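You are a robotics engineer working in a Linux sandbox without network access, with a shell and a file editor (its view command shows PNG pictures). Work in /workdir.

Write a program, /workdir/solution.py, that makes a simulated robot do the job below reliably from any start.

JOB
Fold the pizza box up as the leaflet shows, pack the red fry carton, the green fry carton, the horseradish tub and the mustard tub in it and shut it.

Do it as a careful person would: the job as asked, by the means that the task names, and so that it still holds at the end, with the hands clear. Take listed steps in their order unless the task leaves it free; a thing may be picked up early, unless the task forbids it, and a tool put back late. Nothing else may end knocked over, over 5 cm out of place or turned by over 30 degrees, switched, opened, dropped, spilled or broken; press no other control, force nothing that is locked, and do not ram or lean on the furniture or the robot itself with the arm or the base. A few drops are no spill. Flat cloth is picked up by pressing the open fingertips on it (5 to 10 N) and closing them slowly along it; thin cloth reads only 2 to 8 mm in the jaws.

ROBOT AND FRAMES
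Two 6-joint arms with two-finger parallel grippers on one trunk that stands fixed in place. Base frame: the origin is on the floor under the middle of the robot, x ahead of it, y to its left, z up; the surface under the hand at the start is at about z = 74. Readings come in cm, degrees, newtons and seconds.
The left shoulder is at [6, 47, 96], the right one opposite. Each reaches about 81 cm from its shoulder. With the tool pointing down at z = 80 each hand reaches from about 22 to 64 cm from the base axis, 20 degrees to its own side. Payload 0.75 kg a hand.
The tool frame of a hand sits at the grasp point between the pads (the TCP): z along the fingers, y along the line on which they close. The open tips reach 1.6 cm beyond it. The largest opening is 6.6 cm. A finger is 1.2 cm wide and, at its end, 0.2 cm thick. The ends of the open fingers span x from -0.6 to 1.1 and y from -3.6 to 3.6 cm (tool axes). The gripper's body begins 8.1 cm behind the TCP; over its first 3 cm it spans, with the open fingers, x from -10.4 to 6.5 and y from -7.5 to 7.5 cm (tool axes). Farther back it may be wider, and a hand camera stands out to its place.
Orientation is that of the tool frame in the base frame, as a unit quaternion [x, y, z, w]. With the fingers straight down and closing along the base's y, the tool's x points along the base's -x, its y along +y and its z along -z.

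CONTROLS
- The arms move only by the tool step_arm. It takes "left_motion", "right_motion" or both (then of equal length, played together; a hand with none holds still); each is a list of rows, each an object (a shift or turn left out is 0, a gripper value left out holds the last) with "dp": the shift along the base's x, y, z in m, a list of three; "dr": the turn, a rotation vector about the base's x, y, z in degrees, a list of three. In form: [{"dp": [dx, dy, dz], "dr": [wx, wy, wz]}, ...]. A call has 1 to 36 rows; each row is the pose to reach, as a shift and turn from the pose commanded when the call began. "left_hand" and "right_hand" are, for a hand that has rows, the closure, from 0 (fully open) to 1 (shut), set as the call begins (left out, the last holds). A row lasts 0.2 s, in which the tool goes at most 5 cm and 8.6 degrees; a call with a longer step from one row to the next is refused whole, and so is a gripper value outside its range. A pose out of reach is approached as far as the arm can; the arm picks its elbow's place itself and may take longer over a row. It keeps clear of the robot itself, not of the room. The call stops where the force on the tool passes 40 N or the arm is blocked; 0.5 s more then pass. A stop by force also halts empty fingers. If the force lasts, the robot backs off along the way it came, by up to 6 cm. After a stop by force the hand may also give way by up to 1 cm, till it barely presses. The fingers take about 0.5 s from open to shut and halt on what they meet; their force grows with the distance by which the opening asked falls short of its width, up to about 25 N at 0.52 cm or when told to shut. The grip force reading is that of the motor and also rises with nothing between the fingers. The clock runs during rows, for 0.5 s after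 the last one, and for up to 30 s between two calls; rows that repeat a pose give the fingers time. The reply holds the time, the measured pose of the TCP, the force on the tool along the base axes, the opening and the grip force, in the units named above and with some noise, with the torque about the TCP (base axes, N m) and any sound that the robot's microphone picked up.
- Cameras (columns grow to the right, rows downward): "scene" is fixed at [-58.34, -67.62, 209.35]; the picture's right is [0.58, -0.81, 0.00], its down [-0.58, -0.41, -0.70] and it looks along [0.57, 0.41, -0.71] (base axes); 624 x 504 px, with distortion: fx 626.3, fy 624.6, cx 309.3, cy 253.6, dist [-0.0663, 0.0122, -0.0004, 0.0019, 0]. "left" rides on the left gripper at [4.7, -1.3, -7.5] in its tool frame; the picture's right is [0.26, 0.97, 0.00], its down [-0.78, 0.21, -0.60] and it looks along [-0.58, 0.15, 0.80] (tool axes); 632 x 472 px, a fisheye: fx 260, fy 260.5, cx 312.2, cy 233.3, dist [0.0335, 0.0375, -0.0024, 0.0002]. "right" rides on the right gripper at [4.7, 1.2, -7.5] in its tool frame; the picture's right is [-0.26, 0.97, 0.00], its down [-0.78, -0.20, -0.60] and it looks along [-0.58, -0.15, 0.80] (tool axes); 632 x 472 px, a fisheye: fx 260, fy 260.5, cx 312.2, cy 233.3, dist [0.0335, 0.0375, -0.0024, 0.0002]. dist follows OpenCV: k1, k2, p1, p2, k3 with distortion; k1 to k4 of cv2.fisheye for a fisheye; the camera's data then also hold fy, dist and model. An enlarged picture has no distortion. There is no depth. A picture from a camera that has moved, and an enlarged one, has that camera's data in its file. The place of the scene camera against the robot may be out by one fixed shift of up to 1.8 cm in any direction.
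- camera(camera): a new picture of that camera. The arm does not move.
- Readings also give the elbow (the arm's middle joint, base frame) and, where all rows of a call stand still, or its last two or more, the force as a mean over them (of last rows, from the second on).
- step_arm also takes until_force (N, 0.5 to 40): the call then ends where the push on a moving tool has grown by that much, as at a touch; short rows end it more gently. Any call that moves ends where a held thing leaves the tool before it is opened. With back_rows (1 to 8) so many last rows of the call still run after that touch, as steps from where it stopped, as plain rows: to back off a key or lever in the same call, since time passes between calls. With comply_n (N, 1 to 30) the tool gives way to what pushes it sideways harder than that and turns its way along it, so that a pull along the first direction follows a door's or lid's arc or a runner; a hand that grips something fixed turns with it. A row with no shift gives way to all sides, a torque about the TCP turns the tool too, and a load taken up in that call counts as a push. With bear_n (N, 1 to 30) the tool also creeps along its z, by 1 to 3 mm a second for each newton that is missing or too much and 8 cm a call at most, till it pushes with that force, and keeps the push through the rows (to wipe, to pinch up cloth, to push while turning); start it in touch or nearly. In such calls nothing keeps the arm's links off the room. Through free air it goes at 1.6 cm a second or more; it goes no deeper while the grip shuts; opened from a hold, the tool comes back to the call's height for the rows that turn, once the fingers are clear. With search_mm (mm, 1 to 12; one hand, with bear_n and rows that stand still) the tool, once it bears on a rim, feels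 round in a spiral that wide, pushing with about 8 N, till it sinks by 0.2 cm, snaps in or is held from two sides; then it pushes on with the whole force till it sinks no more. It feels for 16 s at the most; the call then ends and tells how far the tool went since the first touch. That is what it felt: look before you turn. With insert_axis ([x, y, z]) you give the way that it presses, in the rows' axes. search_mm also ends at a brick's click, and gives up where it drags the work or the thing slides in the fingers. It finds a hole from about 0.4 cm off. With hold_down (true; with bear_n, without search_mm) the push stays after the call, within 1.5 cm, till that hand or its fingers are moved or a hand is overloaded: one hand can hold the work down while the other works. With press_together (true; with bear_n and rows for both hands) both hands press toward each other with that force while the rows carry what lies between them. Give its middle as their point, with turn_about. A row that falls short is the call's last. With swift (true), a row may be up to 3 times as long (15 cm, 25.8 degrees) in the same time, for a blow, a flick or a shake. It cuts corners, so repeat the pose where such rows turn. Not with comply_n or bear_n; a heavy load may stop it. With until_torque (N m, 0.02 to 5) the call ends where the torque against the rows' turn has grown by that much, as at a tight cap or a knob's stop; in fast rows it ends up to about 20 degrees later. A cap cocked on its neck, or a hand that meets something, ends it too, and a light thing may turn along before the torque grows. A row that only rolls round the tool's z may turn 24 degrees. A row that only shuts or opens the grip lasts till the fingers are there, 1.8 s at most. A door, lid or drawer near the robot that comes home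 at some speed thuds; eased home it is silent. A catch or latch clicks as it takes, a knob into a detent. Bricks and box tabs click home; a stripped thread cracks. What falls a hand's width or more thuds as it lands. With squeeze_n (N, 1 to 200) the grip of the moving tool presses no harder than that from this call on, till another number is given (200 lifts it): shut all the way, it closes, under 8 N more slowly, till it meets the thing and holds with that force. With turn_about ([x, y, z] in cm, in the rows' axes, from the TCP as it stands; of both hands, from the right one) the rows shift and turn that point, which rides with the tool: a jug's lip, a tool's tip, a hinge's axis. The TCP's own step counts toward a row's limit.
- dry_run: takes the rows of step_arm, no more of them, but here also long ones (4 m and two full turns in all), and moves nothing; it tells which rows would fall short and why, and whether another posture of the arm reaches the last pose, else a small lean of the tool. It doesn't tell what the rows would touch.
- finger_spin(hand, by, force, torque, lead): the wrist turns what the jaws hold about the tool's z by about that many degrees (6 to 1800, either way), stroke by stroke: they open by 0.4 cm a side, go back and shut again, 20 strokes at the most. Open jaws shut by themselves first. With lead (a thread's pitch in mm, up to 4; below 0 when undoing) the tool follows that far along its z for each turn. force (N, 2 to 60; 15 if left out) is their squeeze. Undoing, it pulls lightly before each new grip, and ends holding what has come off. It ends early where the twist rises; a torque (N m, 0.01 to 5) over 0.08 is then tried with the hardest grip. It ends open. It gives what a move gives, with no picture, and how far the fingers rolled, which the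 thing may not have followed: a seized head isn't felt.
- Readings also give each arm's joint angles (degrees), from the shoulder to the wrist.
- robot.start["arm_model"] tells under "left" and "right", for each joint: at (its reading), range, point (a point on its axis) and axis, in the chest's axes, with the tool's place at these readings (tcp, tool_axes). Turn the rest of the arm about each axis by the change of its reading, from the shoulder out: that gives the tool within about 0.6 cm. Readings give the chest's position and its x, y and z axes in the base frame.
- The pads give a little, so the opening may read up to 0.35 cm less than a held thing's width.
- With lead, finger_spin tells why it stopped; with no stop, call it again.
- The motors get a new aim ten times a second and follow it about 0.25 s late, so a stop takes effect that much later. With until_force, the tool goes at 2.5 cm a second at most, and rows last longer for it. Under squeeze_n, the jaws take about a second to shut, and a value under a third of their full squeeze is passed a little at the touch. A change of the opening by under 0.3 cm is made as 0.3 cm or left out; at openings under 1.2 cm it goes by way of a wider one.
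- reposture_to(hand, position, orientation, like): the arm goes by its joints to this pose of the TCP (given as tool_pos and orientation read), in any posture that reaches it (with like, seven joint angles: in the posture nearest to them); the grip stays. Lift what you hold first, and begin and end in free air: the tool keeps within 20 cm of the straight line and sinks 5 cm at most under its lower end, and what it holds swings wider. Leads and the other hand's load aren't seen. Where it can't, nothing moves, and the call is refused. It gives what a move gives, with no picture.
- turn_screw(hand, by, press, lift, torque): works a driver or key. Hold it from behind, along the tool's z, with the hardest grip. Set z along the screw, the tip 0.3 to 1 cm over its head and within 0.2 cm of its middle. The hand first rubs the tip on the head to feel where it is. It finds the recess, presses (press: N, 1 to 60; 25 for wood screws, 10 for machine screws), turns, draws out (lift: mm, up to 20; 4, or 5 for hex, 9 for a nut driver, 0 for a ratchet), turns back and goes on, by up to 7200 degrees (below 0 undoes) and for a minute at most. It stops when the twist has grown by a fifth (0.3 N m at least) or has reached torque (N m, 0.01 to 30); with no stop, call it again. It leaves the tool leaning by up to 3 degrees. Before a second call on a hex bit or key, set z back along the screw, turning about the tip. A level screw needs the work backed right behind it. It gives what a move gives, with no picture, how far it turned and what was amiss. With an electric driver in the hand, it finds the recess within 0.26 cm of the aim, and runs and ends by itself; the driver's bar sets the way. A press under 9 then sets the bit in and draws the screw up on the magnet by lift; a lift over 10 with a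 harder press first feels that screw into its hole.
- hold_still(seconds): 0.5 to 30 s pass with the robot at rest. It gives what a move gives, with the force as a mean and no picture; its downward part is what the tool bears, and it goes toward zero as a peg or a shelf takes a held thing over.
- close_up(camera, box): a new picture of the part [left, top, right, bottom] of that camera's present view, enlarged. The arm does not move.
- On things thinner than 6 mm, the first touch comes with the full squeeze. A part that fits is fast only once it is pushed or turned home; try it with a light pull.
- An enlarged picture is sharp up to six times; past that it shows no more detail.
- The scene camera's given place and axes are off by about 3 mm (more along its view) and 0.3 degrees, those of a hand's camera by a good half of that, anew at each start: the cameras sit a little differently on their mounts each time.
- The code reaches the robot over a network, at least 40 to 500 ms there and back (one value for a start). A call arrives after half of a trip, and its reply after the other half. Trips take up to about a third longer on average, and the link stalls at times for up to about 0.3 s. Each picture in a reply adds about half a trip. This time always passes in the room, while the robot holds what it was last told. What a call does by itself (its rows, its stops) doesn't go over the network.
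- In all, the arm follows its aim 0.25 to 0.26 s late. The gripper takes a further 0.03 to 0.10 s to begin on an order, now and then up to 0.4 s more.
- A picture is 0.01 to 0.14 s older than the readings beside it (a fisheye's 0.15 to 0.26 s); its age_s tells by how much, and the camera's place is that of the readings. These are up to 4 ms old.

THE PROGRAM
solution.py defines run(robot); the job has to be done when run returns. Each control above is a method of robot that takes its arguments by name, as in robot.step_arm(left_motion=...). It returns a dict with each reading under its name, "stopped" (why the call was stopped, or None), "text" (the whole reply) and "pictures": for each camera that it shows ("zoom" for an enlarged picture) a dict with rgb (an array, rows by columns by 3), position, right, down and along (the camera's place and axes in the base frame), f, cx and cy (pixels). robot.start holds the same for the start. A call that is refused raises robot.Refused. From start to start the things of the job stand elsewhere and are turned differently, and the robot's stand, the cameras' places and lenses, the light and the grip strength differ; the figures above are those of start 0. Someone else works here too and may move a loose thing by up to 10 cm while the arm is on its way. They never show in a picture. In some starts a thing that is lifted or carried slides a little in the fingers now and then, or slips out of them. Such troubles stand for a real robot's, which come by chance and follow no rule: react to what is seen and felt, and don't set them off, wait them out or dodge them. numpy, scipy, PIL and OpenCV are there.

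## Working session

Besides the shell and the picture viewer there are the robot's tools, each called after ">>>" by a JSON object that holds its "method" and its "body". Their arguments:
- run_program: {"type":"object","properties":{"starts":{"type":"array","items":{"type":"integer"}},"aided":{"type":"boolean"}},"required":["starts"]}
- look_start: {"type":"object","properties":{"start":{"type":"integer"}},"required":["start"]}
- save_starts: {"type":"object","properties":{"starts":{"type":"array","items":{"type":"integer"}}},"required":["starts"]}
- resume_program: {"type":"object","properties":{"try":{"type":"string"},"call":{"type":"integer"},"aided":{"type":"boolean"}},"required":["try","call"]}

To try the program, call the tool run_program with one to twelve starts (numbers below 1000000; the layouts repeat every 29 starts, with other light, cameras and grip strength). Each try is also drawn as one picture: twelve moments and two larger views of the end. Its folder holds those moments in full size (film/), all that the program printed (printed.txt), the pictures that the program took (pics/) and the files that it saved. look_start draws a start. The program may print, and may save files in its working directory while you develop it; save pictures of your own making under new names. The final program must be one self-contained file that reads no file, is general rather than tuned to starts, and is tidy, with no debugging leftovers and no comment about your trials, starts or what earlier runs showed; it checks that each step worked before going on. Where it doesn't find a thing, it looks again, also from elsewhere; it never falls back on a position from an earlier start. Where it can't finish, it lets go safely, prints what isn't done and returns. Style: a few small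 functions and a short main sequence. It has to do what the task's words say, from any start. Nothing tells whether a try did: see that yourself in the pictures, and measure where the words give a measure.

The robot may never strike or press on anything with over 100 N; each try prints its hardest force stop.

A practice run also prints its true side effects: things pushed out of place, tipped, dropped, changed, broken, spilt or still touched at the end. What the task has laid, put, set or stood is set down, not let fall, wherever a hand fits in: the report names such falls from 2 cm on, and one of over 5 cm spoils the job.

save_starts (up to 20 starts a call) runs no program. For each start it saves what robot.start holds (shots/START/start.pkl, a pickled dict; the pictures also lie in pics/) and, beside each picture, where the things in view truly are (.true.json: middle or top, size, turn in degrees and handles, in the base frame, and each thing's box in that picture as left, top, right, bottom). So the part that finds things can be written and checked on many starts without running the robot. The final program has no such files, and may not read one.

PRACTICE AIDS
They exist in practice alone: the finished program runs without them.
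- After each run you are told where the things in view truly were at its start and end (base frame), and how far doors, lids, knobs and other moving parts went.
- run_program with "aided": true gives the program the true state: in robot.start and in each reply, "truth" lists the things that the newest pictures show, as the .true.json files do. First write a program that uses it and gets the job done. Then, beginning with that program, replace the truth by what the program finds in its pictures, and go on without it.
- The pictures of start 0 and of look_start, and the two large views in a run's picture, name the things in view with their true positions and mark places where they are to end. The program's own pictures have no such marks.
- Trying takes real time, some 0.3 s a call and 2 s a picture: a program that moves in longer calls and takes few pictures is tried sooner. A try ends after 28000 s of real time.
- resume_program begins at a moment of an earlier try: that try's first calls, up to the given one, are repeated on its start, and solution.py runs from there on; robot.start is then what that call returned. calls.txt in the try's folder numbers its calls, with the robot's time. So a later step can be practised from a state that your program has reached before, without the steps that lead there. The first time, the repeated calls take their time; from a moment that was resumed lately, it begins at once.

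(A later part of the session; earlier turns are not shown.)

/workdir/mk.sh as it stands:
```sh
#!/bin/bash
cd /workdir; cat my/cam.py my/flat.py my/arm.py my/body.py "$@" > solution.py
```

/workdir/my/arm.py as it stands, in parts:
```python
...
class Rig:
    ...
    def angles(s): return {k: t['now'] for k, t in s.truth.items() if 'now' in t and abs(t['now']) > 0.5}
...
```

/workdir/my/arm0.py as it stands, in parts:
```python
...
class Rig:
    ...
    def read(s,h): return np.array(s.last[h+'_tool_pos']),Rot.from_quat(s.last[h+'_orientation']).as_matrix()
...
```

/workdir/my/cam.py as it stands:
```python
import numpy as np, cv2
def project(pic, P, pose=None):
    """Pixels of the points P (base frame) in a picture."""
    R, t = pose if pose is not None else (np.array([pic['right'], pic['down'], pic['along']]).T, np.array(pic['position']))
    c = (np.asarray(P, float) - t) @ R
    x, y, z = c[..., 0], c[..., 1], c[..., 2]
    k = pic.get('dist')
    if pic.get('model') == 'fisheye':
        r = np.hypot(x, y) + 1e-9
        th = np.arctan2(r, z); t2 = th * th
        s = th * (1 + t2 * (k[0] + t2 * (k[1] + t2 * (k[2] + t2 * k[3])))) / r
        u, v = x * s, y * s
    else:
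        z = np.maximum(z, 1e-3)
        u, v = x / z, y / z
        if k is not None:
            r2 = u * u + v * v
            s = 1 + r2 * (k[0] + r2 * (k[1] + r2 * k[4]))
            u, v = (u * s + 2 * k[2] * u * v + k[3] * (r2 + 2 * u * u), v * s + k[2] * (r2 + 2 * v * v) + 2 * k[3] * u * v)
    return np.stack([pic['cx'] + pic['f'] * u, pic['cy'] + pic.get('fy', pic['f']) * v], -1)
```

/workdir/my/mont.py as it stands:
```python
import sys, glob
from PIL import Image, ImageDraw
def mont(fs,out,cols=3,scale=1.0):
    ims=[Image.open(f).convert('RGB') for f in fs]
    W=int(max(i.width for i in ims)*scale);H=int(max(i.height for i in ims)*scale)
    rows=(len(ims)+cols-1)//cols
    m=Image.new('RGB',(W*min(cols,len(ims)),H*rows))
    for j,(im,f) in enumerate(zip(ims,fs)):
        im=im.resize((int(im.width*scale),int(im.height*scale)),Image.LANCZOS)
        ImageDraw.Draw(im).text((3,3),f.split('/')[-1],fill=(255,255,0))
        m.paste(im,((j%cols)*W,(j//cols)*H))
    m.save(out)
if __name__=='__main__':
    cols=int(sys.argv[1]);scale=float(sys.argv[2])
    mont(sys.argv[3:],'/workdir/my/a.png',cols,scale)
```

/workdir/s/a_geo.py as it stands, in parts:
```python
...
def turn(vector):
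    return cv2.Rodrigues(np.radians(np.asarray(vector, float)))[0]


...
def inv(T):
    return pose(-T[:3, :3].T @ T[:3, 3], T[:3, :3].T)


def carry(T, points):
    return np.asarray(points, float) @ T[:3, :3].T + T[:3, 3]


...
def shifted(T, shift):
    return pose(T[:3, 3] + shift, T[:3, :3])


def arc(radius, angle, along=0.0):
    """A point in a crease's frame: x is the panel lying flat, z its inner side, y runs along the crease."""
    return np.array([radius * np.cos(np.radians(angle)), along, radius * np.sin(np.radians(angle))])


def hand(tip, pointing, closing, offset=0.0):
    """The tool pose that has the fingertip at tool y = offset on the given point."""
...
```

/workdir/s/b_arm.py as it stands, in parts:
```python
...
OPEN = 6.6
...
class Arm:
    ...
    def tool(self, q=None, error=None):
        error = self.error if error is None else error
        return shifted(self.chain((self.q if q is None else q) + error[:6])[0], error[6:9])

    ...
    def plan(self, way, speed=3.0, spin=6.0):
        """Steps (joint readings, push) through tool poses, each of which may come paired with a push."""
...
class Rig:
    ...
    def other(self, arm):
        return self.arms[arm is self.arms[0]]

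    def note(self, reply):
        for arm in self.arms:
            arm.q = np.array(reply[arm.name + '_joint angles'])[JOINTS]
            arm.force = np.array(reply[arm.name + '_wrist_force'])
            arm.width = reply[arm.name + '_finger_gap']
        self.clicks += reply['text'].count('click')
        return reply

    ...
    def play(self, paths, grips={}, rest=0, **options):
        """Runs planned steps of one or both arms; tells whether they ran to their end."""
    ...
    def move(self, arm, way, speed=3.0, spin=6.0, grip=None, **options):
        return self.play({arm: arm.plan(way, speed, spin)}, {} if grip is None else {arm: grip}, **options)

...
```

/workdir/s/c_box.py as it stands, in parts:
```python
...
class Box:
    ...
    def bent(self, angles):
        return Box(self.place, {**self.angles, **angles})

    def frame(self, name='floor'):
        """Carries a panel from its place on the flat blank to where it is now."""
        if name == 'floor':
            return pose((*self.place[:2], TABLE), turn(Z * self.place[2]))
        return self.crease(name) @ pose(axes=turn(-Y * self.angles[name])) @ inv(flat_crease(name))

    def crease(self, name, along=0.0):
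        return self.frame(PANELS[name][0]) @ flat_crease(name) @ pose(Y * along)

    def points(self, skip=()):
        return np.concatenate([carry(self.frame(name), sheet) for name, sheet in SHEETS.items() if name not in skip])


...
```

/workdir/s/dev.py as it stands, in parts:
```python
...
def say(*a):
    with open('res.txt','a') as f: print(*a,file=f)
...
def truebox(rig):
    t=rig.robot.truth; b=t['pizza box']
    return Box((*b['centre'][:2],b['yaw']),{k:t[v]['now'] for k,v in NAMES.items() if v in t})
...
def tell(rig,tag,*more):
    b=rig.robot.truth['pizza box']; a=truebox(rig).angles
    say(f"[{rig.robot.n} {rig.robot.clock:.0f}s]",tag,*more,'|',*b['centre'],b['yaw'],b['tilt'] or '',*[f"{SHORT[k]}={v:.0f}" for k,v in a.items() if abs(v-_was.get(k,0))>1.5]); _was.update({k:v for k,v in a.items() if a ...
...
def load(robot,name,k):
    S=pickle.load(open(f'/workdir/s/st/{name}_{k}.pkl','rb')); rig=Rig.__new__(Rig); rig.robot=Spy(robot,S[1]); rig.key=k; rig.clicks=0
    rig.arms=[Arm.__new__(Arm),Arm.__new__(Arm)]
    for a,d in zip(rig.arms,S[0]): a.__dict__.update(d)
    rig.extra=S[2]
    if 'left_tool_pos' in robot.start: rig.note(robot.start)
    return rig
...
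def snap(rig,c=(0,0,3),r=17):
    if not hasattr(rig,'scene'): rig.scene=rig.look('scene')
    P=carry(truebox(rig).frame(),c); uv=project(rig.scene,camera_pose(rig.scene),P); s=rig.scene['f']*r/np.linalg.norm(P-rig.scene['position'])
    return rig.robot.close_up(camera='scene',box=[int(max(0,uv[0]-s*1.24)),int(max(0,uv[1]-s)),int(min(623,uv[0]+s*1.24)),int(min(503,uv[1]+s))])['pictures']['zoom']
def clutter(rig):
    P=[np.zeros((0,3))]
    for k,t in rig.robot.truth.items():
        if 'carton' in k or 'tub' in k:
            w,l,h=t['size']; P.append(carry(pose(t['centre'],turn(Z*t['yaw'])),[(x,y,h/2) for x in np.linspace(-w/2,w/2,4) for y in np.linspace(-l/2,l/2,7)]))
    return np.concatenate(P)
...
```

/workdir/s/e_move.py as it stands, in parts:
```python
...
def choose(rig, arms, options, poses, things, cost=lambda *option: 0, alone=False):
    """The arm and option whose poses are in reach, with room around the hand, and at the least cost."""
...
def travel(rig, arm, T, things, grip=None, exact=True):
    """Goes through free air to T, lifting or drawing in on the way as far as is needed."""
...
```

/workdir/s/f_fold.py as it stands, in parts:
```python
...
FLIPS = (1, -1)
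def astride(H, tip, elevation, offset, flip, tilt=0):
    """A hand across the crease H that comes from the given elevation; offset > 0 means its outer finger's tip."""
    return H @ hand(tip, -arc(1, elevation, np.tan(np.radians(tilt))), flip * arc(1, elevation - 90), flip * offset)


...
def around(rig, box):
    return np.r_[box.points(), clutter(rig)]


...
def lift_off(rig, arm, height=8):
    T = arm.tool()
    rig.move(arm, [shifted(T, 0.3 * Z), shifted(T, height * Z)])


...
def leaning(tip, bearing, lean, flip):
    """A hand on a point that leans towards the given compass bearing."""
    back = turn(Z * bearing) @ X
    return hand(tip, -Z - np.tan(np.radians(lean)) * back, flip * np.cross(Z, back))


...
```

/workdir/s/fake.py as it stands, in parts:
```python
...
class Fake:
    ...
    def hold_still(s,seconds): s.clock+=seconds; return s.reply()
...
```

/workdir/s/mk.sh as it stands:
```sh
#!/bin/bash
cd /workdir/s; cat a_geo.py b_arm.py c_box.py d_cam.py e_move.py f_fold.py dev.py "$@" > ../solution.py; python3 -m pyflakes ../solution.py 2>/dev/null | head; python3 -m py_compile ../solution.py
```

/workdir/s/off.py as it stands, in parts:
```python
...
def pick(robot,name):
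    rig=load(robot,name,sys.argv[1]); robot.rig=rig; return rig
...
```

```bash
cd /workdir/s; cat dev.py x1.py x2.py; cat last.sh res.sh; tail -5 ../runs/069_start10/calls.txt
```

```text
import pickle, os, time
np.set_printoptions(precision=2,suppress=True,linewidth=200)
NAMES={'front':'front wall','top':'wall top','inner':'inner wall','back':'back wall','lid':'lid','flap':'lid flap'}
for _s,_w in ((1,'right'),(-1,'left')):
    NAMES['side',_s]=_w+' side'; NAMES['wing',_s]=_w+' lid wing'; NAMES['front ear',_s]=_w+' front ear'; NAMES['back ear',_s]=_w+' back ear'
SHORT={k:(k if isinstance(k,str) else {'side':'S','wing':'W','front ear':'FE','back ear':'BE'}[k[0]]+'+-'[k[1]<0]) for k in NAMES}
def say(*a):
    with open('res.txt','a') as f: print(*a,file=f)
class Spy:
    def __init__(s,robot,truth=None):
        s.r=robot; s.start=robot.start; s.Refused=robot.Refused; s.truth=truth or {}; s.n=0; s.see(robot.start)
    def see(s,r):
        for t in r.get('truth',[]): s.truth[t['name'].replace('pizza box ','')]=t
        if 'clock' in r: s.clock=r['clock']; s.last=r
        if r.get('stopped'): say('STOP',r['stopped'][:110])
        for l in r.get('text','').split('\n'):
            if any(w in l for w in ('sound','click','thud','heard','short','crack')): say('TEXT',l[:200])
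        return r
    def __getattr__(s,k):
        def f(**kw):
            s.n+=1; return s.see(getattr(s.r,k)(**kw))
        return f
def truebox(rig):
    t=rig.robot.truth; b=t['pizza box']
    return Box((*b['centre'][:2],b['yaw']),{k:t[v]['now'] for k,v in NAMES.items() if v in t})
_was={}
def tell(rig,tag,*more):
    b=rig.robot.truth['pizza box']; a=truebox(rig).angles
    say(f"[{rig.robot.n} {rig.robot.clock:.0f}s]",tag,*more,'|',*b['centre'],b['yaw'],b['tilt'] or '',*[f"{SHORT[k]}={v:.0f}" for k,v in a.items() if abs(v-_was.get(k,0))>1.5]); _was.update({k:v for k,v in a.items() if abs(v-_was.get(k,0))>1.5})
def tip(arm,H,off=0): return carry(inv(H),carry(arm.tool(),(0.27,off,1.6)))
def key(robot):
    return '%.0f_%.0f'%tuple(10*np.array(robot.start['pictures']['scene']['position'][:2]))
def save(rig,name,extra=None):
    pickle.dump([[dict(a.__dict__) for a in rig.arms],rig.robot.truth,extra],open(f'/workdir/s/st/{name}_{rig.key}.pkl','wb')); say('saved',name,rig.key,'at call',rig.robot.n)
def load(robot,name,k):
    S=pickle.load(open(f'/workdir/s/st/{name}_{k}.pkl','rb')); rig=Rig.__new__(Rig); rig.robot=Spy(robot,S[1]); rig.key=k; rig.clicks=0
    rig.arms=[Arm.__new__(Arm),Arm.__new__(Arm)]
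    for a,d in zip(rig.arms,S[0]): a.__dict__.update(d)
    rig.extra=S[2]
    if 'left_tool_pos' in robot.start: rig.note(robot.start)
    return rig
def begin(robot):
    rig=Rig(Spy(robot)); rig.key='%.0f_%.0f'%tuple(rig.robot.truth['pizza box']['centre'][:2]); return rig
def snap(rig,c=(0,0,3),r=17):
    if not hasattr(rig,'scene'): rig.scene=rig.look('scene')
    P=carry(truebox(rig).frame(),c); uv=project(rig.scene,camera_pose(rig.scene),P); s=rig.scene['f']*r/np.linalg.norm(P-rig.scene['position'])
    return rig.robot.close_up(camera='scene',box=[int(max(0,uv[0]-s*1.24)),int(max(0,uv[1]-s)),int(min(623,uv[0]+s*1.24)),int(min(503,uv[1]+s))])['pictures']['zoom']
def clutter(rig):
    P=[np.zeros((0,3))]
    for k,t in rig.robot.truth.items():
        if 'carton' in k or 'tub' in k:
            w,l,h=t['size']; P.append(carry(pose(t['centre'],turn(Z*t['yaw'])),[(x,y,h/2) for x in np.linspace(-w/2,w/2,4) for y in np.linspace(-l/2,l/2,7)]))
    return np.concatenate(P)
_old={}
exec(open('/workdir/my/cam.py').read()+open('/workdir/my/flat.py').read(),_old)
PRIOR = np.array([1, 1, 1, 3, 3, 4, .7, .7, .5, .15, .15, .15, .17, .17, .17])
def dev_calib(rig):
    B=truebox(rig).frame(); views={a:[] for a in rig.arms}
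    def rep(a,pic=None):
        pic=rig.look(a.name) if pic is None else pic
        C=inv(B)@a.eye(); R,t,n,rms=_old['fit'](pic,C[:3,:3],C[:3,3],reach=(30,20,12,7,4,3))
        if n<50: print('bad view',n); return
        views[a].append((a.q.copy(),B@pose(t,R))); m=inv(a.mount)
        res=lambda e: np.concatenate([gap(a.eye(q,e)@m,C@m)/[.06,.06,.06,.15,.15,.15] for q,C in views[a]]+[e/PRIOR])
        a.error=least_squares(res,a.error,loss='soft_l1',f_scale=2).x
    for a in rig.arms: rep(a,rig.robot.start['pictures'][a.name])
    x=min(B[0,3]-6,38); DOWN=np.diag([-1.,1,-1]); L,R=rig.arms; y=carry(B,(0,8,0))[1]
    for (pl,rl),(pr,rr) in zip([((x,y+19,86),(0,0,-60)),((x+2,y+19,84),(-30,0,0)),((x+6,y+17,85),(0,0,-130))],[((x,y-15,86),(0,0,70)),((x,y-11,84),(30,0,0)),((x+3,y-15,85),(0,0,130))]):
        rig.play({L:L.plan([pose(pl,turn(rl)@DOWN)]),R:R.plan([pose(pr,turn(rr)@DOWN)])},rest=1)
        for a in rig.arms: rep(a)
    for a in rig.arms: a.learn(); say(a.name,a.error)
def observe(rig,*a,**k):
    if getattr(rig,'fresh',0):
        for c,r in (((0,22,0),12),): snap(rig,carry(inv(truebox(rig).frame())@truebox(rig).frame('lid'),c),r)
        rig.note(rig.robot.hold_still(seconds=0.5))
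    return truebox(rig)
_note=Rig.note
def _logged(rig,reply):
    _note(rig,reply)
    if isinstance(rig.robot,Spy):
        with open('log.txt','a') as f: print(rig.robot.n,reply.get('clock'),*[f"{a.name[0]} {a.tool()[:3,3]} e{gap(a.tool(a.goal),a.tool()).round(1)} F{a.force.round()} w{a.width} |" for a in rig.arms],reply.get('stopped') or '',file=f)
    return reply
Rig.note=_logged
def check(ok):
    if not ok: raise Failed('check')
def pick(robot,name):
    import glob
    q=np.array(robot.start['left_joint angles'])[JOINTS]
    fs=glob.glob(f'/workdir/s/st/{name}_*.pkl')
    f=min(fs,key=lambda f:np.abs(pickle.load(open(f,'rb'))[0][0]['q']-q).max())
    return load(robot,name,os.path.basename(f)[len(name)+1:-4])
def run(robot):
    try: main(robot)
    except Exception as e:
        import traceback; say('ERROR',repr(e)[:200],[(x.name,x.lineno) for x in traceback.extract_tb(e.__traceback__)][1:])
def guess(rig,**k):
    for n,v in k.items(): rig.robot.truth[NAMES[n]]['now']=v
def main(robot):
    rig=begin(robot); L,R=rig.arms
    dev_calib(rig); save(rig,'c')
    travel(rig,R,pose((32,-25,92),np.diag([-1.,1,-1])),around(rig,observe(rig)),exact=False)
    drag(rig,[L],(38,13,180)); travel(rig,L,pose((32,35,92),np.diag([-1.,1,-1])),around(rig,observe(rig)),exact=False)
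    def held(x=None):
        if x is not None: rig.spot=x
        if x is not None or R.adrift or not R.push.any():
            if R.adrift or R.push.any(): lift_off(rig,R,2)
            hold(rig,R,observe(rig),[(rig.spot,5),(rig.spot,6)],Y); tell(rig,'held')
    rig.steady=held
    for s in (1,-1): held(-2.2*s); raise_panel(rig,L,('side',s),WALL,(-3*s,-5*s,-7*s),150); check(truebox(rig).angles['side',s]>60)
    save(rig,'s')
    for s in (1,-1): held(); fold_ear(rig,L,('front ear',s))
    held(0); save(rig,'e')
    raise_front(rig,L)
    save(rig,'f')
    held(); roll_front(rig,L)
    save(rig,'r'); check(rig.clicks)
    lift_off(rig,R,8); travel(rig,R,pose((32,-25,92),np.diag([-1.,1,-1])),around(rig,observe(rig)),exact=False)
    drag(rig,[L],(37,6,175)); save(rig,'d')
    def held(x=None):
        if x is not None or L.adrift or not L.push.any():
            if x is None: lift_off(rig,L,2)
            hold(rig,L,observe(rig),[(0,-2),(0,-3)],-Y); tell(rig,'held')
    rig.steady=held; held(0)
    for s in (1,-1): held(); push_ear(rig,R,('back ear',s))
    save(rig,'b'); snap(rig)
    raise_lid(rig,R)
    save(rig,'l'); snap(rig,(0,10,8),25)
def main(robot):
    rig=pick(robot,'w'); L,R=rig.arms
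    def held(x=None):
        if x is not None or L.adrift or not L.push.any():
            lift_off(rig,L,2)
            hold(rig,L,observe(rig),[(0,-1)],-Y); tell(rig,'held')
    rig.steady=held; held(0); rig.fresh=1
    held(); bend(rig,R,'flap',(0,-2,-4),-1,(70,80,75,65,60,90),116); save(rig,'fb')
    held(); crimp(rig,R,'flap',0,-1,(90,80,70,100,110,120,60))
    observe(rig); tell(rig,'end'); save(rig,'p')
#!/bin/bash
cd /workdir; date; d=$(ls -d runs/* | tail -1); echo $d; cut -c1-${1:-200} $d/res.txt
#!/bin/bash
# res.sh run pattern-from
for d in /workdir/runs/$1_*; do echo "== $d"; sed -n "/${2:-.}/,\$p" $d/res.txt | cut -c1-${3:-170}; done
253 568.8 s step_arm
254 568.9 s close_up
255 570.0 s hold_still
256 570.1 s close_up
257 571.2 s hold_still
```

```bash
cd /workdir; ls runs/069_start10 runs/069_start10/pics runs/069_start10/film; cat runs/069_start10/res.txt; ls s/st; ls . my
```

```text
runs/069_start10:
calls.txt
film
film.png
log.txt
pics
printed.txt
res.txt
solution.py

runs/069_start10/film:
00_510s.png
01_510s.png
02_520s.png
03_520s.png
04_520s.png
05_520s.png
06_555s.png
07_555s.png
08_555s.png
09_555s.png
10_571s.png
11_571s.png

runs/069_start10/pics:
279_scene.json
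279_scene.png
280_zoom.json
280_zoom.png
291_zoom.json
291_zoom.png
293_zoom.json
293_zoom.png
305_zoom.json
305_zoom.png
307_zoom.json
307_zoom.png
hold ((0, -1), 240, 15, 1)
[5 520s] held | 37.5 14.4 74.1 180.0  front=90 top=81 inner=98 back=35 lid=-2 S+=90 W+=99 FE+=90 BE+=100 S-=89 W-=98 FE-=90 BE-=93
bend flap (1, 70, 0)
[14 532s] pinched 0.17 | 37.5 14.4 74.1 180.0  flap=-2
[15 539s] rolled 0.2 [ -5. -13.   2.] | 37.5 14.4 74.1 180.0  lid=0 flap=113
[19 544s] bent | 37.5 14.4 74.1 180.0  back=33 flap=63
saved fb 40_7 at call 19
crimp flap (1, 90)
[25 559s] about | 37.5 14.4 74.1 180.0  back=38
[26 560s] bite 4.7 [ 4.  1. -6.] | 37.5 14.4 74.1 180.0  flap=70
[27 561s] bite 4.23 [-1. -2. -4.] | 37.6 14.4 74.1 180.0  flap=102
[28 562s] bite 3.89 [-2. -4. -2.] | 37.6 14.4 74.1 180.0  flap=130
[29 566s] shut 0.73 [-1. -4. -0.] | 37.6 14.4 74.1 179.0  lid=-23 flap=172
[32 570s] crimped | 37.6 14.4 74.1 179.0  lid=-11 flap=99
[34 571s] end | 37.6 14.4 74.1 179.0 
saved p 40_7 at call 34
b_40_7.pkl
c_33_16.pkl
c_39_9.pkl
c_40_7.pkl
c_41_10.pkl
c_42_9.pkl
c_43_8.pkl
d_40_7.pkl
e_40_7.pkl
e_41_10.pkl
e_42_9.pkl
e_43_8.pkl
f_40_7.pkl
f_41_10.pkl
f_42_9.pkl
fb_40_7.pkl
l_40_7.pkl
p_40_7.pkl
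r_40_7.pkl
r_41_10.pkl
r_42_9.pkl
s_40_7.pkl
s_41_10.pkl
s_42_9.pkl
s_43_8.pkl
w-1_40_7.pkl
w1_40_7.pkl
w_40_7.pkl
.:
__pycache__
mk.sh
my
pics
runs
s
shots
solution.py
start0

my:
a.png
arm.py
arm0.py
body.py
cam.py
e1.py
e10.py
e2.py
e3.py
e4.py
e5.py
e6.py
e7.py
e8.py
e9.py
f.py
fitdata.pkl
flat.py
geo.py
handpics.pkl
lib.py
m0.png
m1.png
mont.py
rect.py
rect_raw.png
state_a5.pkl
state_b5.pkl
state_c5.pkl
state_w5.pkl
t1.py
t10.py
t11.py
t12.py
t2.py
t3.py
t4.py
t5.py
t6.py
t7.py
t8.py
t9.py
x.py
```

View /workdir/start0/pics/000_scene.png

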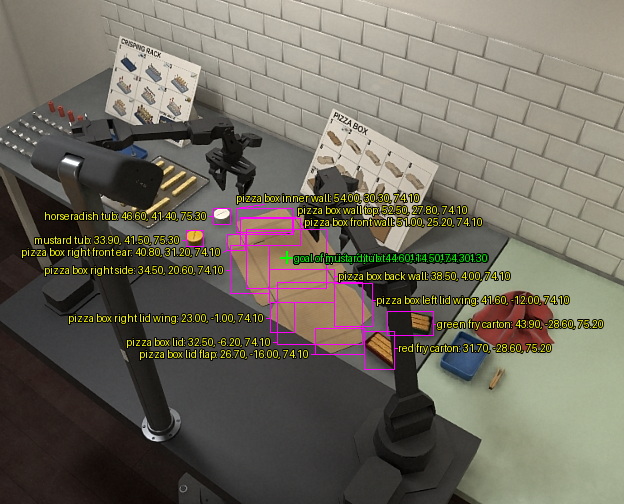

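```bash
cd /workdir; python3 my/mont.py 2 1 runs/069_start10/pics/307_zoom.png runs/069_start10/film/11_571s.png; python3 -c "
import pickle
S=pickle.load(open('s/st/p_40_7.pkl','rb'))
for k,t in S[1].items(): print(k,t)
"
```

```text
pizza box {'name': 'pizza box', 'centre': [37.6, 14.4, 74.1], 'size': [18.3, 19.3, 0.3], 'yaw': 179.0, 'tilt': 0, 'foot_top_z': [74.0, 74.3]}
red fry carton {'name': 'red fry carton', 'centre': [46.9, -33.6, 75.2], 'size': [5.4, 11.8, 2.4], 'yaw': -67.0, 'tilt': 0, 'foot_top_z': [74.0, 76.4]}
inside {'name': 'pizza box inside', 'top': [37.6, 14.2, 74.3], 'size': [15.6, 15.6], 'yaw': 179.0}
green fry carton {'name': 'green fry carton', 'centre': [64.3, -25.5, 75.2], 'size': [5.4, 11.8, 2.4], 'yaw': -145.0, 'tilt': 0, 'foot_top_z': [74.0, 76.4]}
horseradish tub {'name': 'horseradish tub', 'centre': [37.9, 39.4, 75.3], 'size': [5.1, 5.1, 2.7], 'yaw': 161.0, 'tilt': 0, 'foot_top_z': [74.0, 76.7]}
mustard tub {'name': 'mustard tub', 'centre': [61.9, 28.0, 75.3], 'size': [5.1, 5.1, 2.7], 'yaw': 138.0, 'tilt': 0, 'foot_top_z': [74.0, 76.7]}
lid {'name': 'pizza box lid', 'centre': [37.4, -7.7, 81.4], 'moves': 'turns', 'axis': [-1.0, 0.01, 0.0], 'pivot': [37.4, 0.5, 77.3], 'now': -10.8, 'shut_open': [90.0, 0.0]}
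right lid wing {'name': 'pizza box right lid wing', 'centre': [29.0, -5.2, 85.3], 'handles': [[29.2, -5.4, 87.3]], 'moves': 'turns', 'axis': [0.01, 0.85, -0.53], 'pivot': [28.7, -6.0, 83.4], 'now': 98.8, 'shut_open': [90.0, 0.0]}
back wall {'name': 'pizza box back wall', 'centre': [37.5, 2.6, 75.8], 'moves': 'turns', 'axis': [-1.0, 0.01, 0.0], 'pivot': [37.5, 4.7, 74.1], 'now': 37.1, 'shut_open': [90.0, 0.0]}
right back ear {'name': 'pizza box right back ear', 'centre': [31.2, 5.6, 76.8], 'handles': [[33.5, 6.0, 76.3]], 'moves': 'turns', 'axis': [0.01, 0.0, 1.0], 'pivot': [28.3, 5.1, 76.9], 'now': 100.0, 'shut_open': [90.0, 0.0]}
right front ear {'name': 'pizza box right front ear', 'centre': [31.4, 23.4, 76.8], 'handles': [[33.6, 23.4, 76.3]], 'moves': 'turns', 'axis': [-0.01, 0.0, -1.0], 'pivot': [28.4, 23.4, 76.9], 'now': 89.6, 'shut_open': [90.0, 0.0]}
lid flap {'name': 'pizza box lid flap', 'centre': [37.3, -14.7, 87.3], 'handles': [[37.3, -13.8, 88.5]], 'moves': 'turns', 'axis': [-1.0, 0.01, 0.0], 'pivot': [37.3, -15.9, 85.4], 'now': 98.8, 'shut_open': [90.0, 0.0]}
right side {'name': 'pizza box right side', 'centre': [28.4, 14.4, 76.8], 'moves': 'turns', 'axis': [0.01, 1.0, 0.0], 'pivot': [28.4, 14.4, 74.1], 'now': 90.5, 'shut_open': [90.0, 0.0]}
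left lid wing {'name': 'pizza box left lid wing', 'centre': [45.8, -5.4, 85.3], 'handles': [[45.6, -5.6, 87.3]], 'moves': 'turns', 'axis': [-0.01, -0.85, 0.53], 'pivot': [46.1, -6.2, 83.4], 'now': 97.6, 'shut_open': [90.0, 0.0]}
front wall {'name': 'pizza box front wall', 'centre': [37.6, 23.9, 76.8], 'moves': 'turns', 'axis': [1.0, 0.0, 0.0], 'pivot': [37.6, 23.9, 74.1], 'now': 89.5, 'shut_open': [90.0, 0.0]}
wall top {'name': 'pizza box wall top', 'centre': [37.6, 23.7, 79.5], 'moves': 'turns', 'axis': [1.0, -0.01, 0.0], 'pivot': [37.6, 24.1, 79.4], 'now': 81.4, 'shut_open': [90.0, 0.0]}
inner wall {'name': 'pizza box inner wall', 'centre': [37.6, 23.3, 76.9], 'handles': [[37.6, 23.3, 75.1]], 'moves': 'turns', 'axis': [1.0, -0.01, 0.0], 'pivot': [37.6, 23.4, 79.6], 'now': 97.8, 'shut_open': [90.0, 0.0]}
left front ear {'name': 'pizza box left front ear', 'centre': [43.9, 23.6, 76.9], 'handles': [[41.6, 23.7, 75.9]], 'moves': 'turns', 'axis': [0.02, 0.0, 1.0], 'pivot': [46.9, 23.6, 76.9], 'now': 89.6, 'shut_open': [90.0, 0.0]}
left side {'name': 'pizza box left side', 'centre': [46.8, 14.3, 76.8], 'moves': 'turns', 'axis': [-0.01, -1.0, 0.0], 'pivot': [46.7, 14.3, 74.1], 'now': 88.8, 'shut_open': [90.0, 0.0]}
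left back ear {'name': 'pizza box left back ear', 'centre': [43.8, 5.1, 76.9], 'handles': [[41.5, 5.3, 75.9]], 'moves': 'turns', 'axis': [-0.02, 0.0, -1.0], 'pivot': [46.7, 5.0, 76.9], 'now': 92.8, 'shut_open': [90.0, 0.0]}
```

View /workdir/my/a.png

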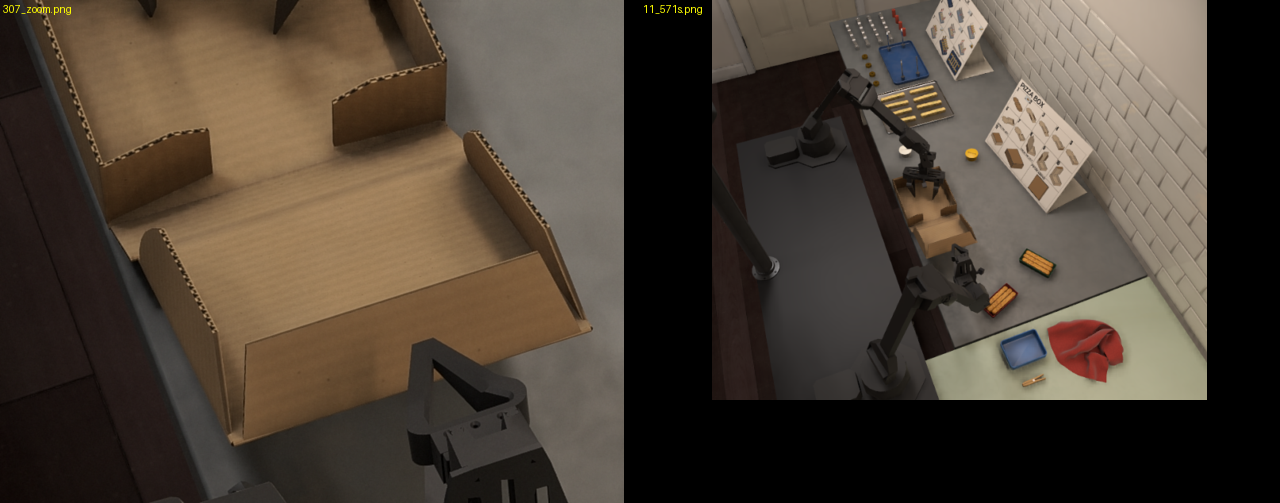

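```bash
cd /workdir/s; cat >> f_fold.py <<'EOF'



def aiming(tip, bearing, elevation, roll):
    """A shut hand with its tips on a point, that comes from the given compass bearing and elevation."""
    pointing = -turn(Z * bearing) @ arc(1, elevation)
    return hand(tip, pointing, turn(pointing * roll) @ turn(Z * bearing) @ Y)


def hold_front(rig, arm, box, press=10):
    B = box.frame()

    def at(bearing, lean, flip, height=5.6):
        return B @ leaning(np.array([0, -9.75, height]), bearing, lean, flip)

    things = np.concatenate([box.bent({'back': 90, 'lid': a}).points() for a in (45, 60, 75, 90)] + [clutter(rig)])
    _, option = choose(rig, [arm], list(product((270,), (25, 35, 45), FLIPS)), lambda *o: [at(*o), at(*o, 9)], things, lambda b, lean, f: abs(lean - 35) / 10, alone=True)
    say('hold front', option)
    travel(rig, arm, at(*option, 7.5), around(rig, box), grip=OPEN)
    rig.move(arm, [at(*option, 6), (at(*option), -Z * press)], speed=1)


def shut(rig, arm):
    box = observe(rig)
    B, rest = box.frame(), (box.angles['back'], box.angles['lid'])

    def on_lid(back, lid, radius, off=0.6):
        return carry(inv(B) @ box.bent({'back': back, 'lid': lid}).crease('lid'), arc(radius, lid) + arc(off, lid - 90))

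    way = [(on_lid(*rest, 16.5, 2.5) + 3 * Y, 5), (on_lid(*rest, 16.5, 1.5), 5)]
    way += [(on_lid(back, rest[1], 16.5), 10) for back in np.linspace(rest[0], 90, 6)]
    way += [(on_lid(90, 5, 13), 20), (on_lid(90, 10, 10), 25)]
    way += [(on_lid(90, lid, np.interp(lid, (10, 90), (10, 13)), 0.3), np.interp(lid, (10, 90), (25, 50))) for lid in range(20, 91, 10)]

    def poses(bearing, roll):
        return [B @ aiming(tip, bearing, elevation, roll) for tip, elevation in way]

    _, option = choose(rig, [arm], list(product(range(50, 131, 10), (0, 90, 180, 270))), poses, clutter(rig), lambda bearing, roll: abs(bearing - 90) / 15)
    say('shut', option)
    first, *path = poses(*option)
    travel(rig, arm, first, around(rig, box), grip=0)
    for part in (path[:7], path[7:9], path[9:11], path[11:12], path[12:13], path[13:14], path[14:15], path[15:16], path[16:]):
        rig.move(arm, part, speed=1.2, rest=1)
        observe(rig); tell(rig, 'shutting', arm.force.round())
    rig.move(arm, [(path[-1], -6 * Z)], rest=10)
    observe(rig); tell(rig, 'pressed', arm.force.round())
    lift_off(rig, arm, 8)
    observe(rig); tell(rig, 'left')
EOF
cat > x2.py <<'EOF'
def observe(rig,*a,**k):
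    if getattr(rig,'fresh',0):
        snap(rig,(0,3,8),19); rig.note(rig.robot.hold_still(seconds=0.5))
    return truebox(rig)
def main(robot):
    rig=pick(robot,'p'); L,R=rig.arms
    lift_off(rig,L,8); hold_front(rig,L,observe(rig)); tell(rig,'held'); rig.fresh=1
    shut(rig,R)
    lift_off(rig,L,8); rig.note(rig.robot.hold_still(seconds=10)); observe(rig); tell(rig,'end')
EOF
./mk.sh x2.py; cat off.py; python3 off.py 40_7; cat res.txt; rm -f res.txt log.txt
```

```text
"""offline run of solution.main from a saved state"""
import sys
src=open('/workdir/s/fake.py').read(); exec(src[:src.index('for n in sys.argv')])
def pick(robot,name):
    rig=load(robot,name,sys.argv[1]); robot.rig=rig; return rig
f=Fake(10); f.start={}
try: main(f); print('ok')
except Failed as e:
    import traceback; print('FAILED',e,[(x.name,x.lineno) for x in traceback.extract_tb(e.__traceback__)][1:])
hold front (270, 35, 1)
shut (70, 270)
okcat: res.txt: No such file or directory
```

>>> {"method": "resume_program", "body": {"try": "069_start10", "call": 257, "aided": true}}

```text
start 10: the program ran to its end; ended at 640 s after 48 calls; force stops 0; side effects: fry box lid is still touched; picture: runs/070_start10/film.png
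truly, at the start (base frame, cm): pizza box middle [39.8, 7.1, 74.1], turned 174.0 degrees; red fry carton middle [46.9, -33.6, 75.2], turned -67.0 degrees; pizza box inside top [39.8, 7.0, 74.3], turned 174.0 degrees; green fry carton middle [64.3, -25.5, 75.2], turned -145.0 degrees; horseradish tub middle [37.9, 39.4, 75.3], turned 161.0 degrees; mustard tub middle [61.9, 28.0, 75.3], turned 138.0 degrees; pizza box lid middle [37.2, -16.9, 74.1], turned to 0.0 degrees (shut 90.0, open 0.0); pizza box right lid wing middle [26.4, -16.0, 74.1], turned to 0.0 degrees (shut 90.0, open 0.0); pizza box back wall middle [38.4, -5.1, 74.1], turned to -0.0 degrees (shut 90.0, open 0.0); pizza box right back ear middle [26.7, -3.8, 74.1], turned to 0.0 degrees (shut 90.0, open 0.0); pizza box right front ear middle [29.4, 20.6, 74.1], turned to -0.0 degrees (shut 90.0, open 0.0); pizza box lid flap middle [35.9, -28.1, 74.1], turned to 0.0 degrees (shut 90.0, open 0.0); pizza box right side middle [28.0, 8.4, 74.1], turned to -0.0 degrees (shut 90.0, open 0.0); pizza box left lid wing middle [47.8, -18.4, 74.1], turned to 0.0 degrees (shut 90.0, open 0.0); pizza box front wall middle [41.1, 19.4, 74.1], turned to -0.0 degrees (shut 90.0, open 0.0); pizza box wall top middle [41.5, 22.3, 74.1], turned to -0.0 degrees (shut 90.0, open 0.0)
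truly, at the end (base frame, cm): pizza box middle [37.7, 14.5, 74.1], turned 179.0 degrees; red fry carton middle [46.9, -33.6, 75.2], turned -67.0 degrees; pizza box inside top [37.7, 14.3, 74.3], turned 179.0 degrees; green fry carton middle [64.3, -25.5, 75.2], turned -145.0 degrees; horseradish tub middle [37.9, 39.4, 75.3], turned 161.0 degrees; mustard tub middle [61.9, 28.0, 75.3], turned 138.0 degrees; pizza box lid flap middle [37.8, 21.3, 85.8], turned to 97.1 degrees (shut 90.0, open 0.0); pizza box lid middle [37.6, 12.4, 83.7], turned to 67.7 degrees (shut 90.0, open 0.0); pizza box wall top middle [37.8, 23.8, 79.5], turned to 81.5 degrees (shut 90.0, open 0.0); pizza box left lid wing middle [46.1, 13.6, 82.0], turned to 97.5 degrees (shut 90.0, open 0.0); pizza box right lid wing middle [29.3, 13.8, 82.0], turned to 98.7 degrees (shut 90.0, open 0.0); pizza box front wall middle [37.8, 24.1, 76.8], turned to 89.5 degrees (shut 90.0, open 0.0); pizza box inner wall middle [37.8, 23.4, 76.9], turned to 97.6 degrees (shut 90.0, open 0.0); pizza box left front ear middle [44.0, 23.7, 76.8], turned to 89.6 degrees (shut 90.0, open 0.0); pizza box left side middle [46.8, 14.3, 76.8], turned to 89.6 degrees (shut 90.0, open 0.0); pizza box right side middle [28.5, 14.6, 76.8], turned to 90.5 degrees (shut 90.0, open 0.0)
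truly, parts that move: pizza box lid turns from 90 (shut) to 0 (open) degrees: 0 at the start, -23.2 to 92 on the way, 67.7 at the end; pizza box right lid wing turns from 90 (shut) to 0 (open) degrees: 0 at the start, 0 to 98.8 on the way, 98.7 at the end; pizza box back wall turns from 90 (shut) to 0 (open) degrees: -0 at the start, -0 to 90.6 on the way, 90.6 at the end; pizza box right back ear turns from 90 (shut) to 0 (open) degrees: 0 at the start, 0 to 100.1 on the way, 100 at the end; pizza box right front ear turns from 90 (shut) to 0 (open) degrees: -0 at the start, -0 to -0 on the way, -0 at the end; pizza box lid flap turns from 90 (shut) to 0 (open) degrees: 0 at the start, -1.6 to 172 on the way, 97.1 at the end; pizza box right side turns from 90 (shut) to 0 (open) degrees: -0 at the start, -0 to 90.5 on the way, 90.5 at the end; pizza box left lid wing turns from 90 (shut) to 0 (open) degrees: 0 at the start, 0 to 97.6 on the way, 97.5 at the end
```

```bash
cd /workdir; s/last.sh; ls runs/070_start10/pics; python3 my/mont.py 4 0.6 runs/070_start10/pics/*zoom.png
```

```text
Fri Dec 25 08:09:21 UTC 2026
runs/070_start10
hold front (270, 35, 1)
[4 579s] held | 37.6 14.4 74.1 179.0  front=90 top=81 inner=98 back=37 lid=-11 flap=99 S+=90 W+=99 FE+=90 BE+=100 S-=89 W-=98 FE-=90 BE-=93
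shut (70, 270)
[14 598s] shutting [-5. -6.  2.] | 37.6 14.4 74.3 179.0 1 lid=-2
[17 601s] shutting [-5. -8.  2.] | 37.6 14.4 74.3 179.0 1 back=90 lid=6
[20 604s] shutting [-2. -8.  5.] | 37.6 14.4 74.4 179.0 2 lid=28
[23 607s] shutting [-4. -9.  5.] | 37.6 14.4 74.6 179.0 2 lid=38
[26 609s] shutting [ -6. -11.   3.] | 37.6 14.4 74.5 179.0 2 lid=50
[29 612s] shutting [ -5. -12.   2.] | 37.7 14.4 74.5 179.0 2 lid=60
[32 614s] shutting [ -5. -12.   3.] | 37.7 14.4 74.4 179.0 2 lid=70
[35 617s] shutting [ -6. -14.   3.] | 37.7 14.4 74.4 179.0 2 lid=81
[38 619s] shutting [ -7. -15.   4.] | 37.7 14.4 74.3 179.0 1 lid=90
[41 623s] pressed [ 1. -1.  8.] | 37.7 14.4 74.1 179.0  lid=92
[44 626s] left | 37.7 14.4 74.2 179.0  lid=69 flap=97
[48 640s] end | 37.7 14.5 74.1 179.0  lid=68
315_scene.json
315_scene.png
316_zoom.json
316_zoom.png
323_zoom.json
323_zoom.png
326_zoom.json
326_zoom.png
329_zoom.json
329_zoom.png
332_zoom.json
332_zoom.png
335_zoom.json
335_zoom.png
339_zoom.json
339_zoom.png
342_zoom.json
342_zoom.png
345_zoom.json
345_zoom.png
348_zoom.json
348_zoom.png
351_zoom.json
351_zoom.png
354_zoom.json
354_zoom.png
358_zoom.json
358_zoom.png
```

View /workdir/my/a.png

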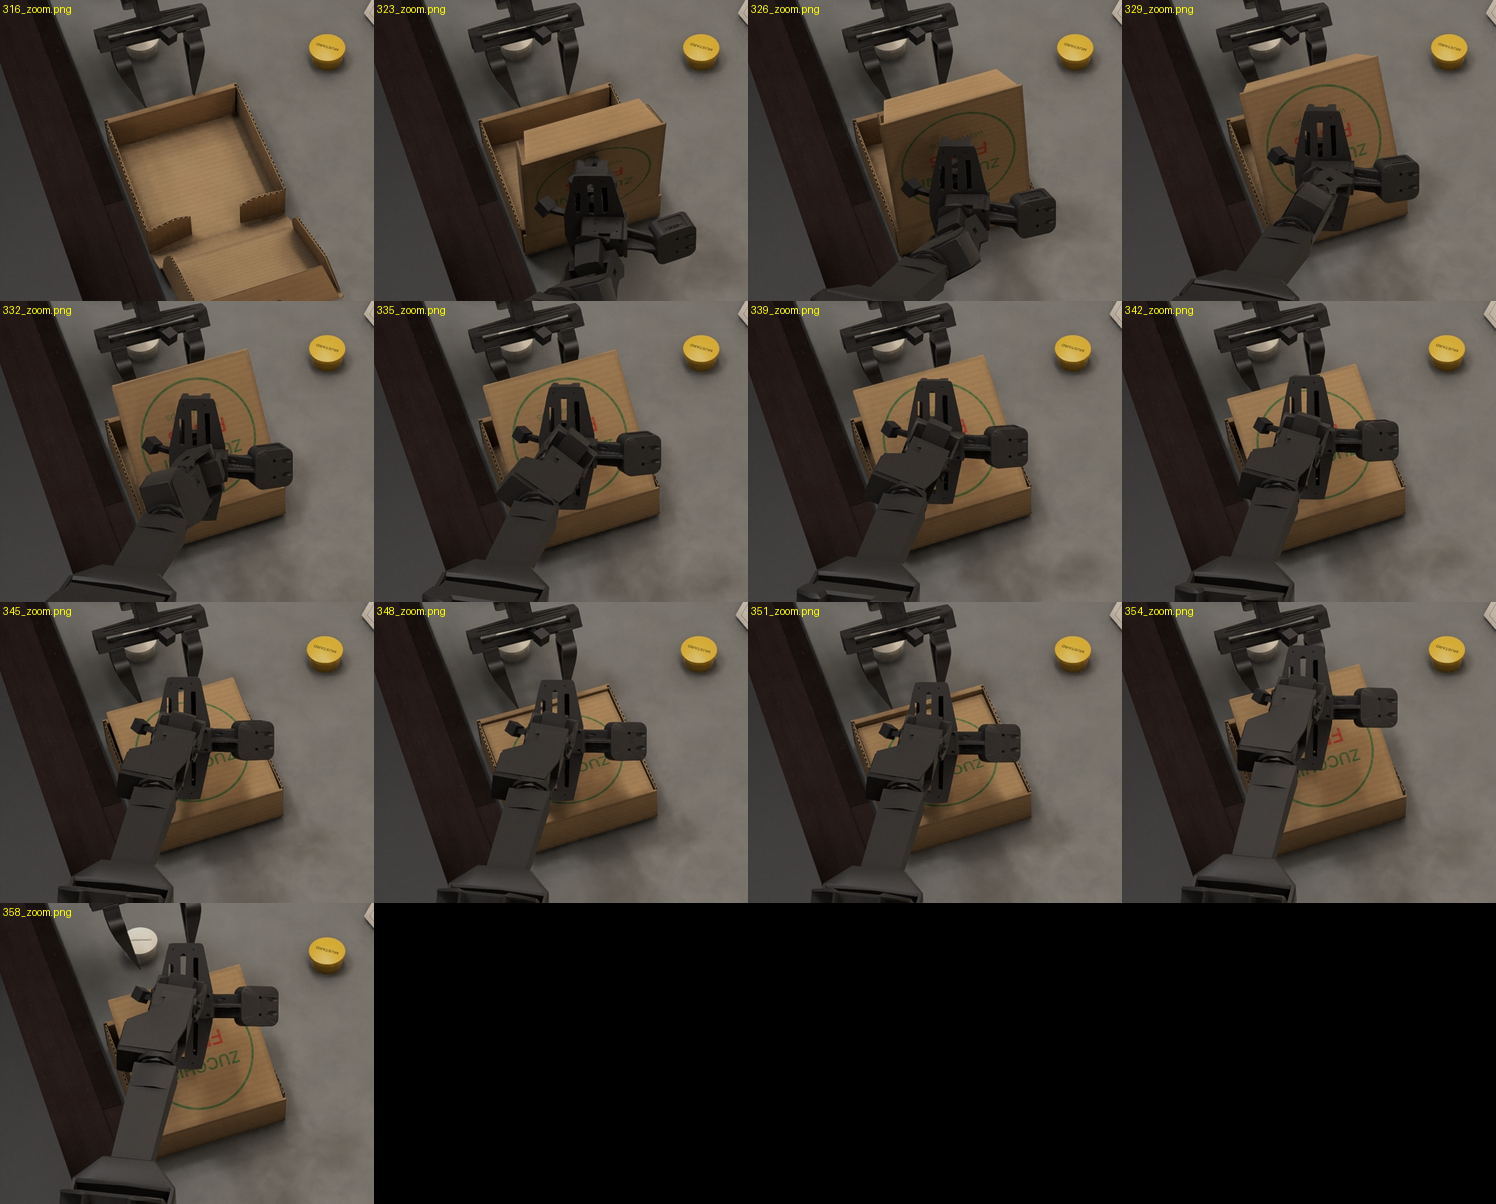

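```bash
cd /workdir/s; python3 - <<'EOF'
s=open('f_fold.py').read()
s=s[:s.index('def shut(rig, arm):')]
s+='''def shut(rig, arm):
    """One finger pushes the lid over, the other backs the box, while the other hand tucks the flap in."""
    box, helper = observe(rig), rig.other(arm)
    H, rest = box.crease('back'), (box.angles['back'], box.angles['lid'])

    def pushing(back, lid, radius, off=0.3):
        tip = arc(5.31, back) + arc(radius, back + lid) + arc(off, back + lid - 90)
        return tip, max(25 if radius < 16 else 15, np.degrees(np.arcsin(np.clip((0.2 - tip[0]) / OPEN, 0, 1))) * (radius < 7))

    way = [(pushing(*rest, 16.5, 2.5)[0] + 3 * X, 15), pushing(*rest, 16.5, 1.5)]
    way += [pushing(back, rest[1], 16.5, 0.6) for back in np.linspace(rest[0], 88, 6)] + [pushing(90, 5, 12), pushing(90, 12, 5.9)]
    way += [pushing(90, lid, 5.9) for lid in (25, 35, 45, 55, 66, 73, 80, 91)]

    def poses(flip, tilt):
        return [astride(H, tip, elevation, -OPEN / 2, flip, tilt) for tip, elevation in way]

    _, option = choose(rig, [arm], list(product(FLIPS, range(-40, 41, 10))), poses, clutter(rig), lambda flip, tilt: abs(tilt) / 10)
    say('shut', option)
    first, *path = poses(*option)
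    travel(rig, arm, first, around(rig, box), grip=OPEN)
    for part in (path[:9], path[9:-3]):
        rig.move(arm, part, speed=1.2, rest=1)
        observe(rig); tell(rig, 'shutting', arm.force.round())
    lift_off(rig, helper, 0.6)
    rig.move(helper, [shifted(helper.tool(helper.goal), box.frame()[:3, :3] @ (0, -6, 1.5))])
    box = observe(rig); tell(rig, 'let go')
    start = box.angles['lid']

    def tucking(flip, tilt, lid, flap, off=0.2):
        tip = carry(box.bent({'lid': lid}).crease('flap'), arc(2.4, flap) + arc(off, flap - 90))
        F = box.crease('front')
        return astride(F, carry(inv(F), tip), 25, 0, flip, tilt)

    stops = [(start, box.angles['flap'], 2), (start, box.angles['flap'], 0.5), (start, 85), (start, 108), (73, 108), (80.5, 108)]
    _, option = choose(rig, [helper], list(product(FLIPS, range(-40, 41, 10))), lambda *o: [tucking(*o, *stop) for stop in stops], clutter(rig),
                       lambda flip, tilt: abs(tilt) / 10)
    say('tuck', option)
    first, *tuck = [tucking(*option, *stop) for stop in stops]
    travel(rig, helper, first, around(rig, box), grip=0)
    rig.move(helper, tuck[:3], speed=0.6, rest=2)
    observe(rig); tell(rig, 'flap in', helper.force.round())
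    rig.play({helper: helper.plan(tuck[3:], 0.6), arm: arm.plan(path[-3:-1], 0.2)}, rest=2)
    observe(rig); tell(rig, 'lowered', helper.force.round())
    rig.move(helper, [shifted(tuck[-1], box.frame()[:3, :3] @ shift) for shift in ((0, -1.5, 0.2), (0, -6, 3))], speed=1)
    observe(rig); tell(rig, 'tucked')
    rig.move(arm, [(path[-1], -8 * Z)], speed=0.4, rest=25)
    observe(rig); tell(rig, 'pressed', arm.force.round())
    rig.move(arm, [shifted(path[-1], H[:3, :3] @ shift) for shift in ((0.3, 0, 0.5), (5, 0, 10))])
    observe(rig); tell(rig, 'left')
'''
open('f_fold.py','w').write(s)
EOF
cat > x2.py <<'EOF'
def observe(rig,*a,**k):
    if getattr(rig,'fresh',0):
        snap(rig,(0,0,6),17); rig.note(rig.robot.hold_still(seconds=0.5))
    return truebox(rig)
def main(robot):
    rig=pick(robot,'fb'); L,R=rig.arms; rig.fresh=0
    lift_off(rig,L,8); hold_front(rig,L,observe(rig)); tell(rig,'held'); rig.fresh=1
    shut(rig,R)
    for k in range(3): rig.note(rig.robot.hold_still(seconds=10)); observe(rig); tell(rig,'end',truebox(rig).angles['lid'])
EOF
./mk.sh x2.py; python3 off.py 40_7;  rm -f res.txt log.txt; sed -n 238,246p ../runs/069_start10/calls.txt
```

```text
hold front (270, 35, 1)
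shut (-1, 0)
FAILED no posture reaches the work [('main', 940), ('shut', 821), ('choose', 382)]
238 539.2 s step_arm
239 541.3 s step_arm
240 543.1 s step_arm
241 543.2 s close_up
242 544.3 s hold_still
243 544.5 s close_up
244 545.6 s hold_still
245 554.9 s step_arm
246 555.7 s step_arm
```

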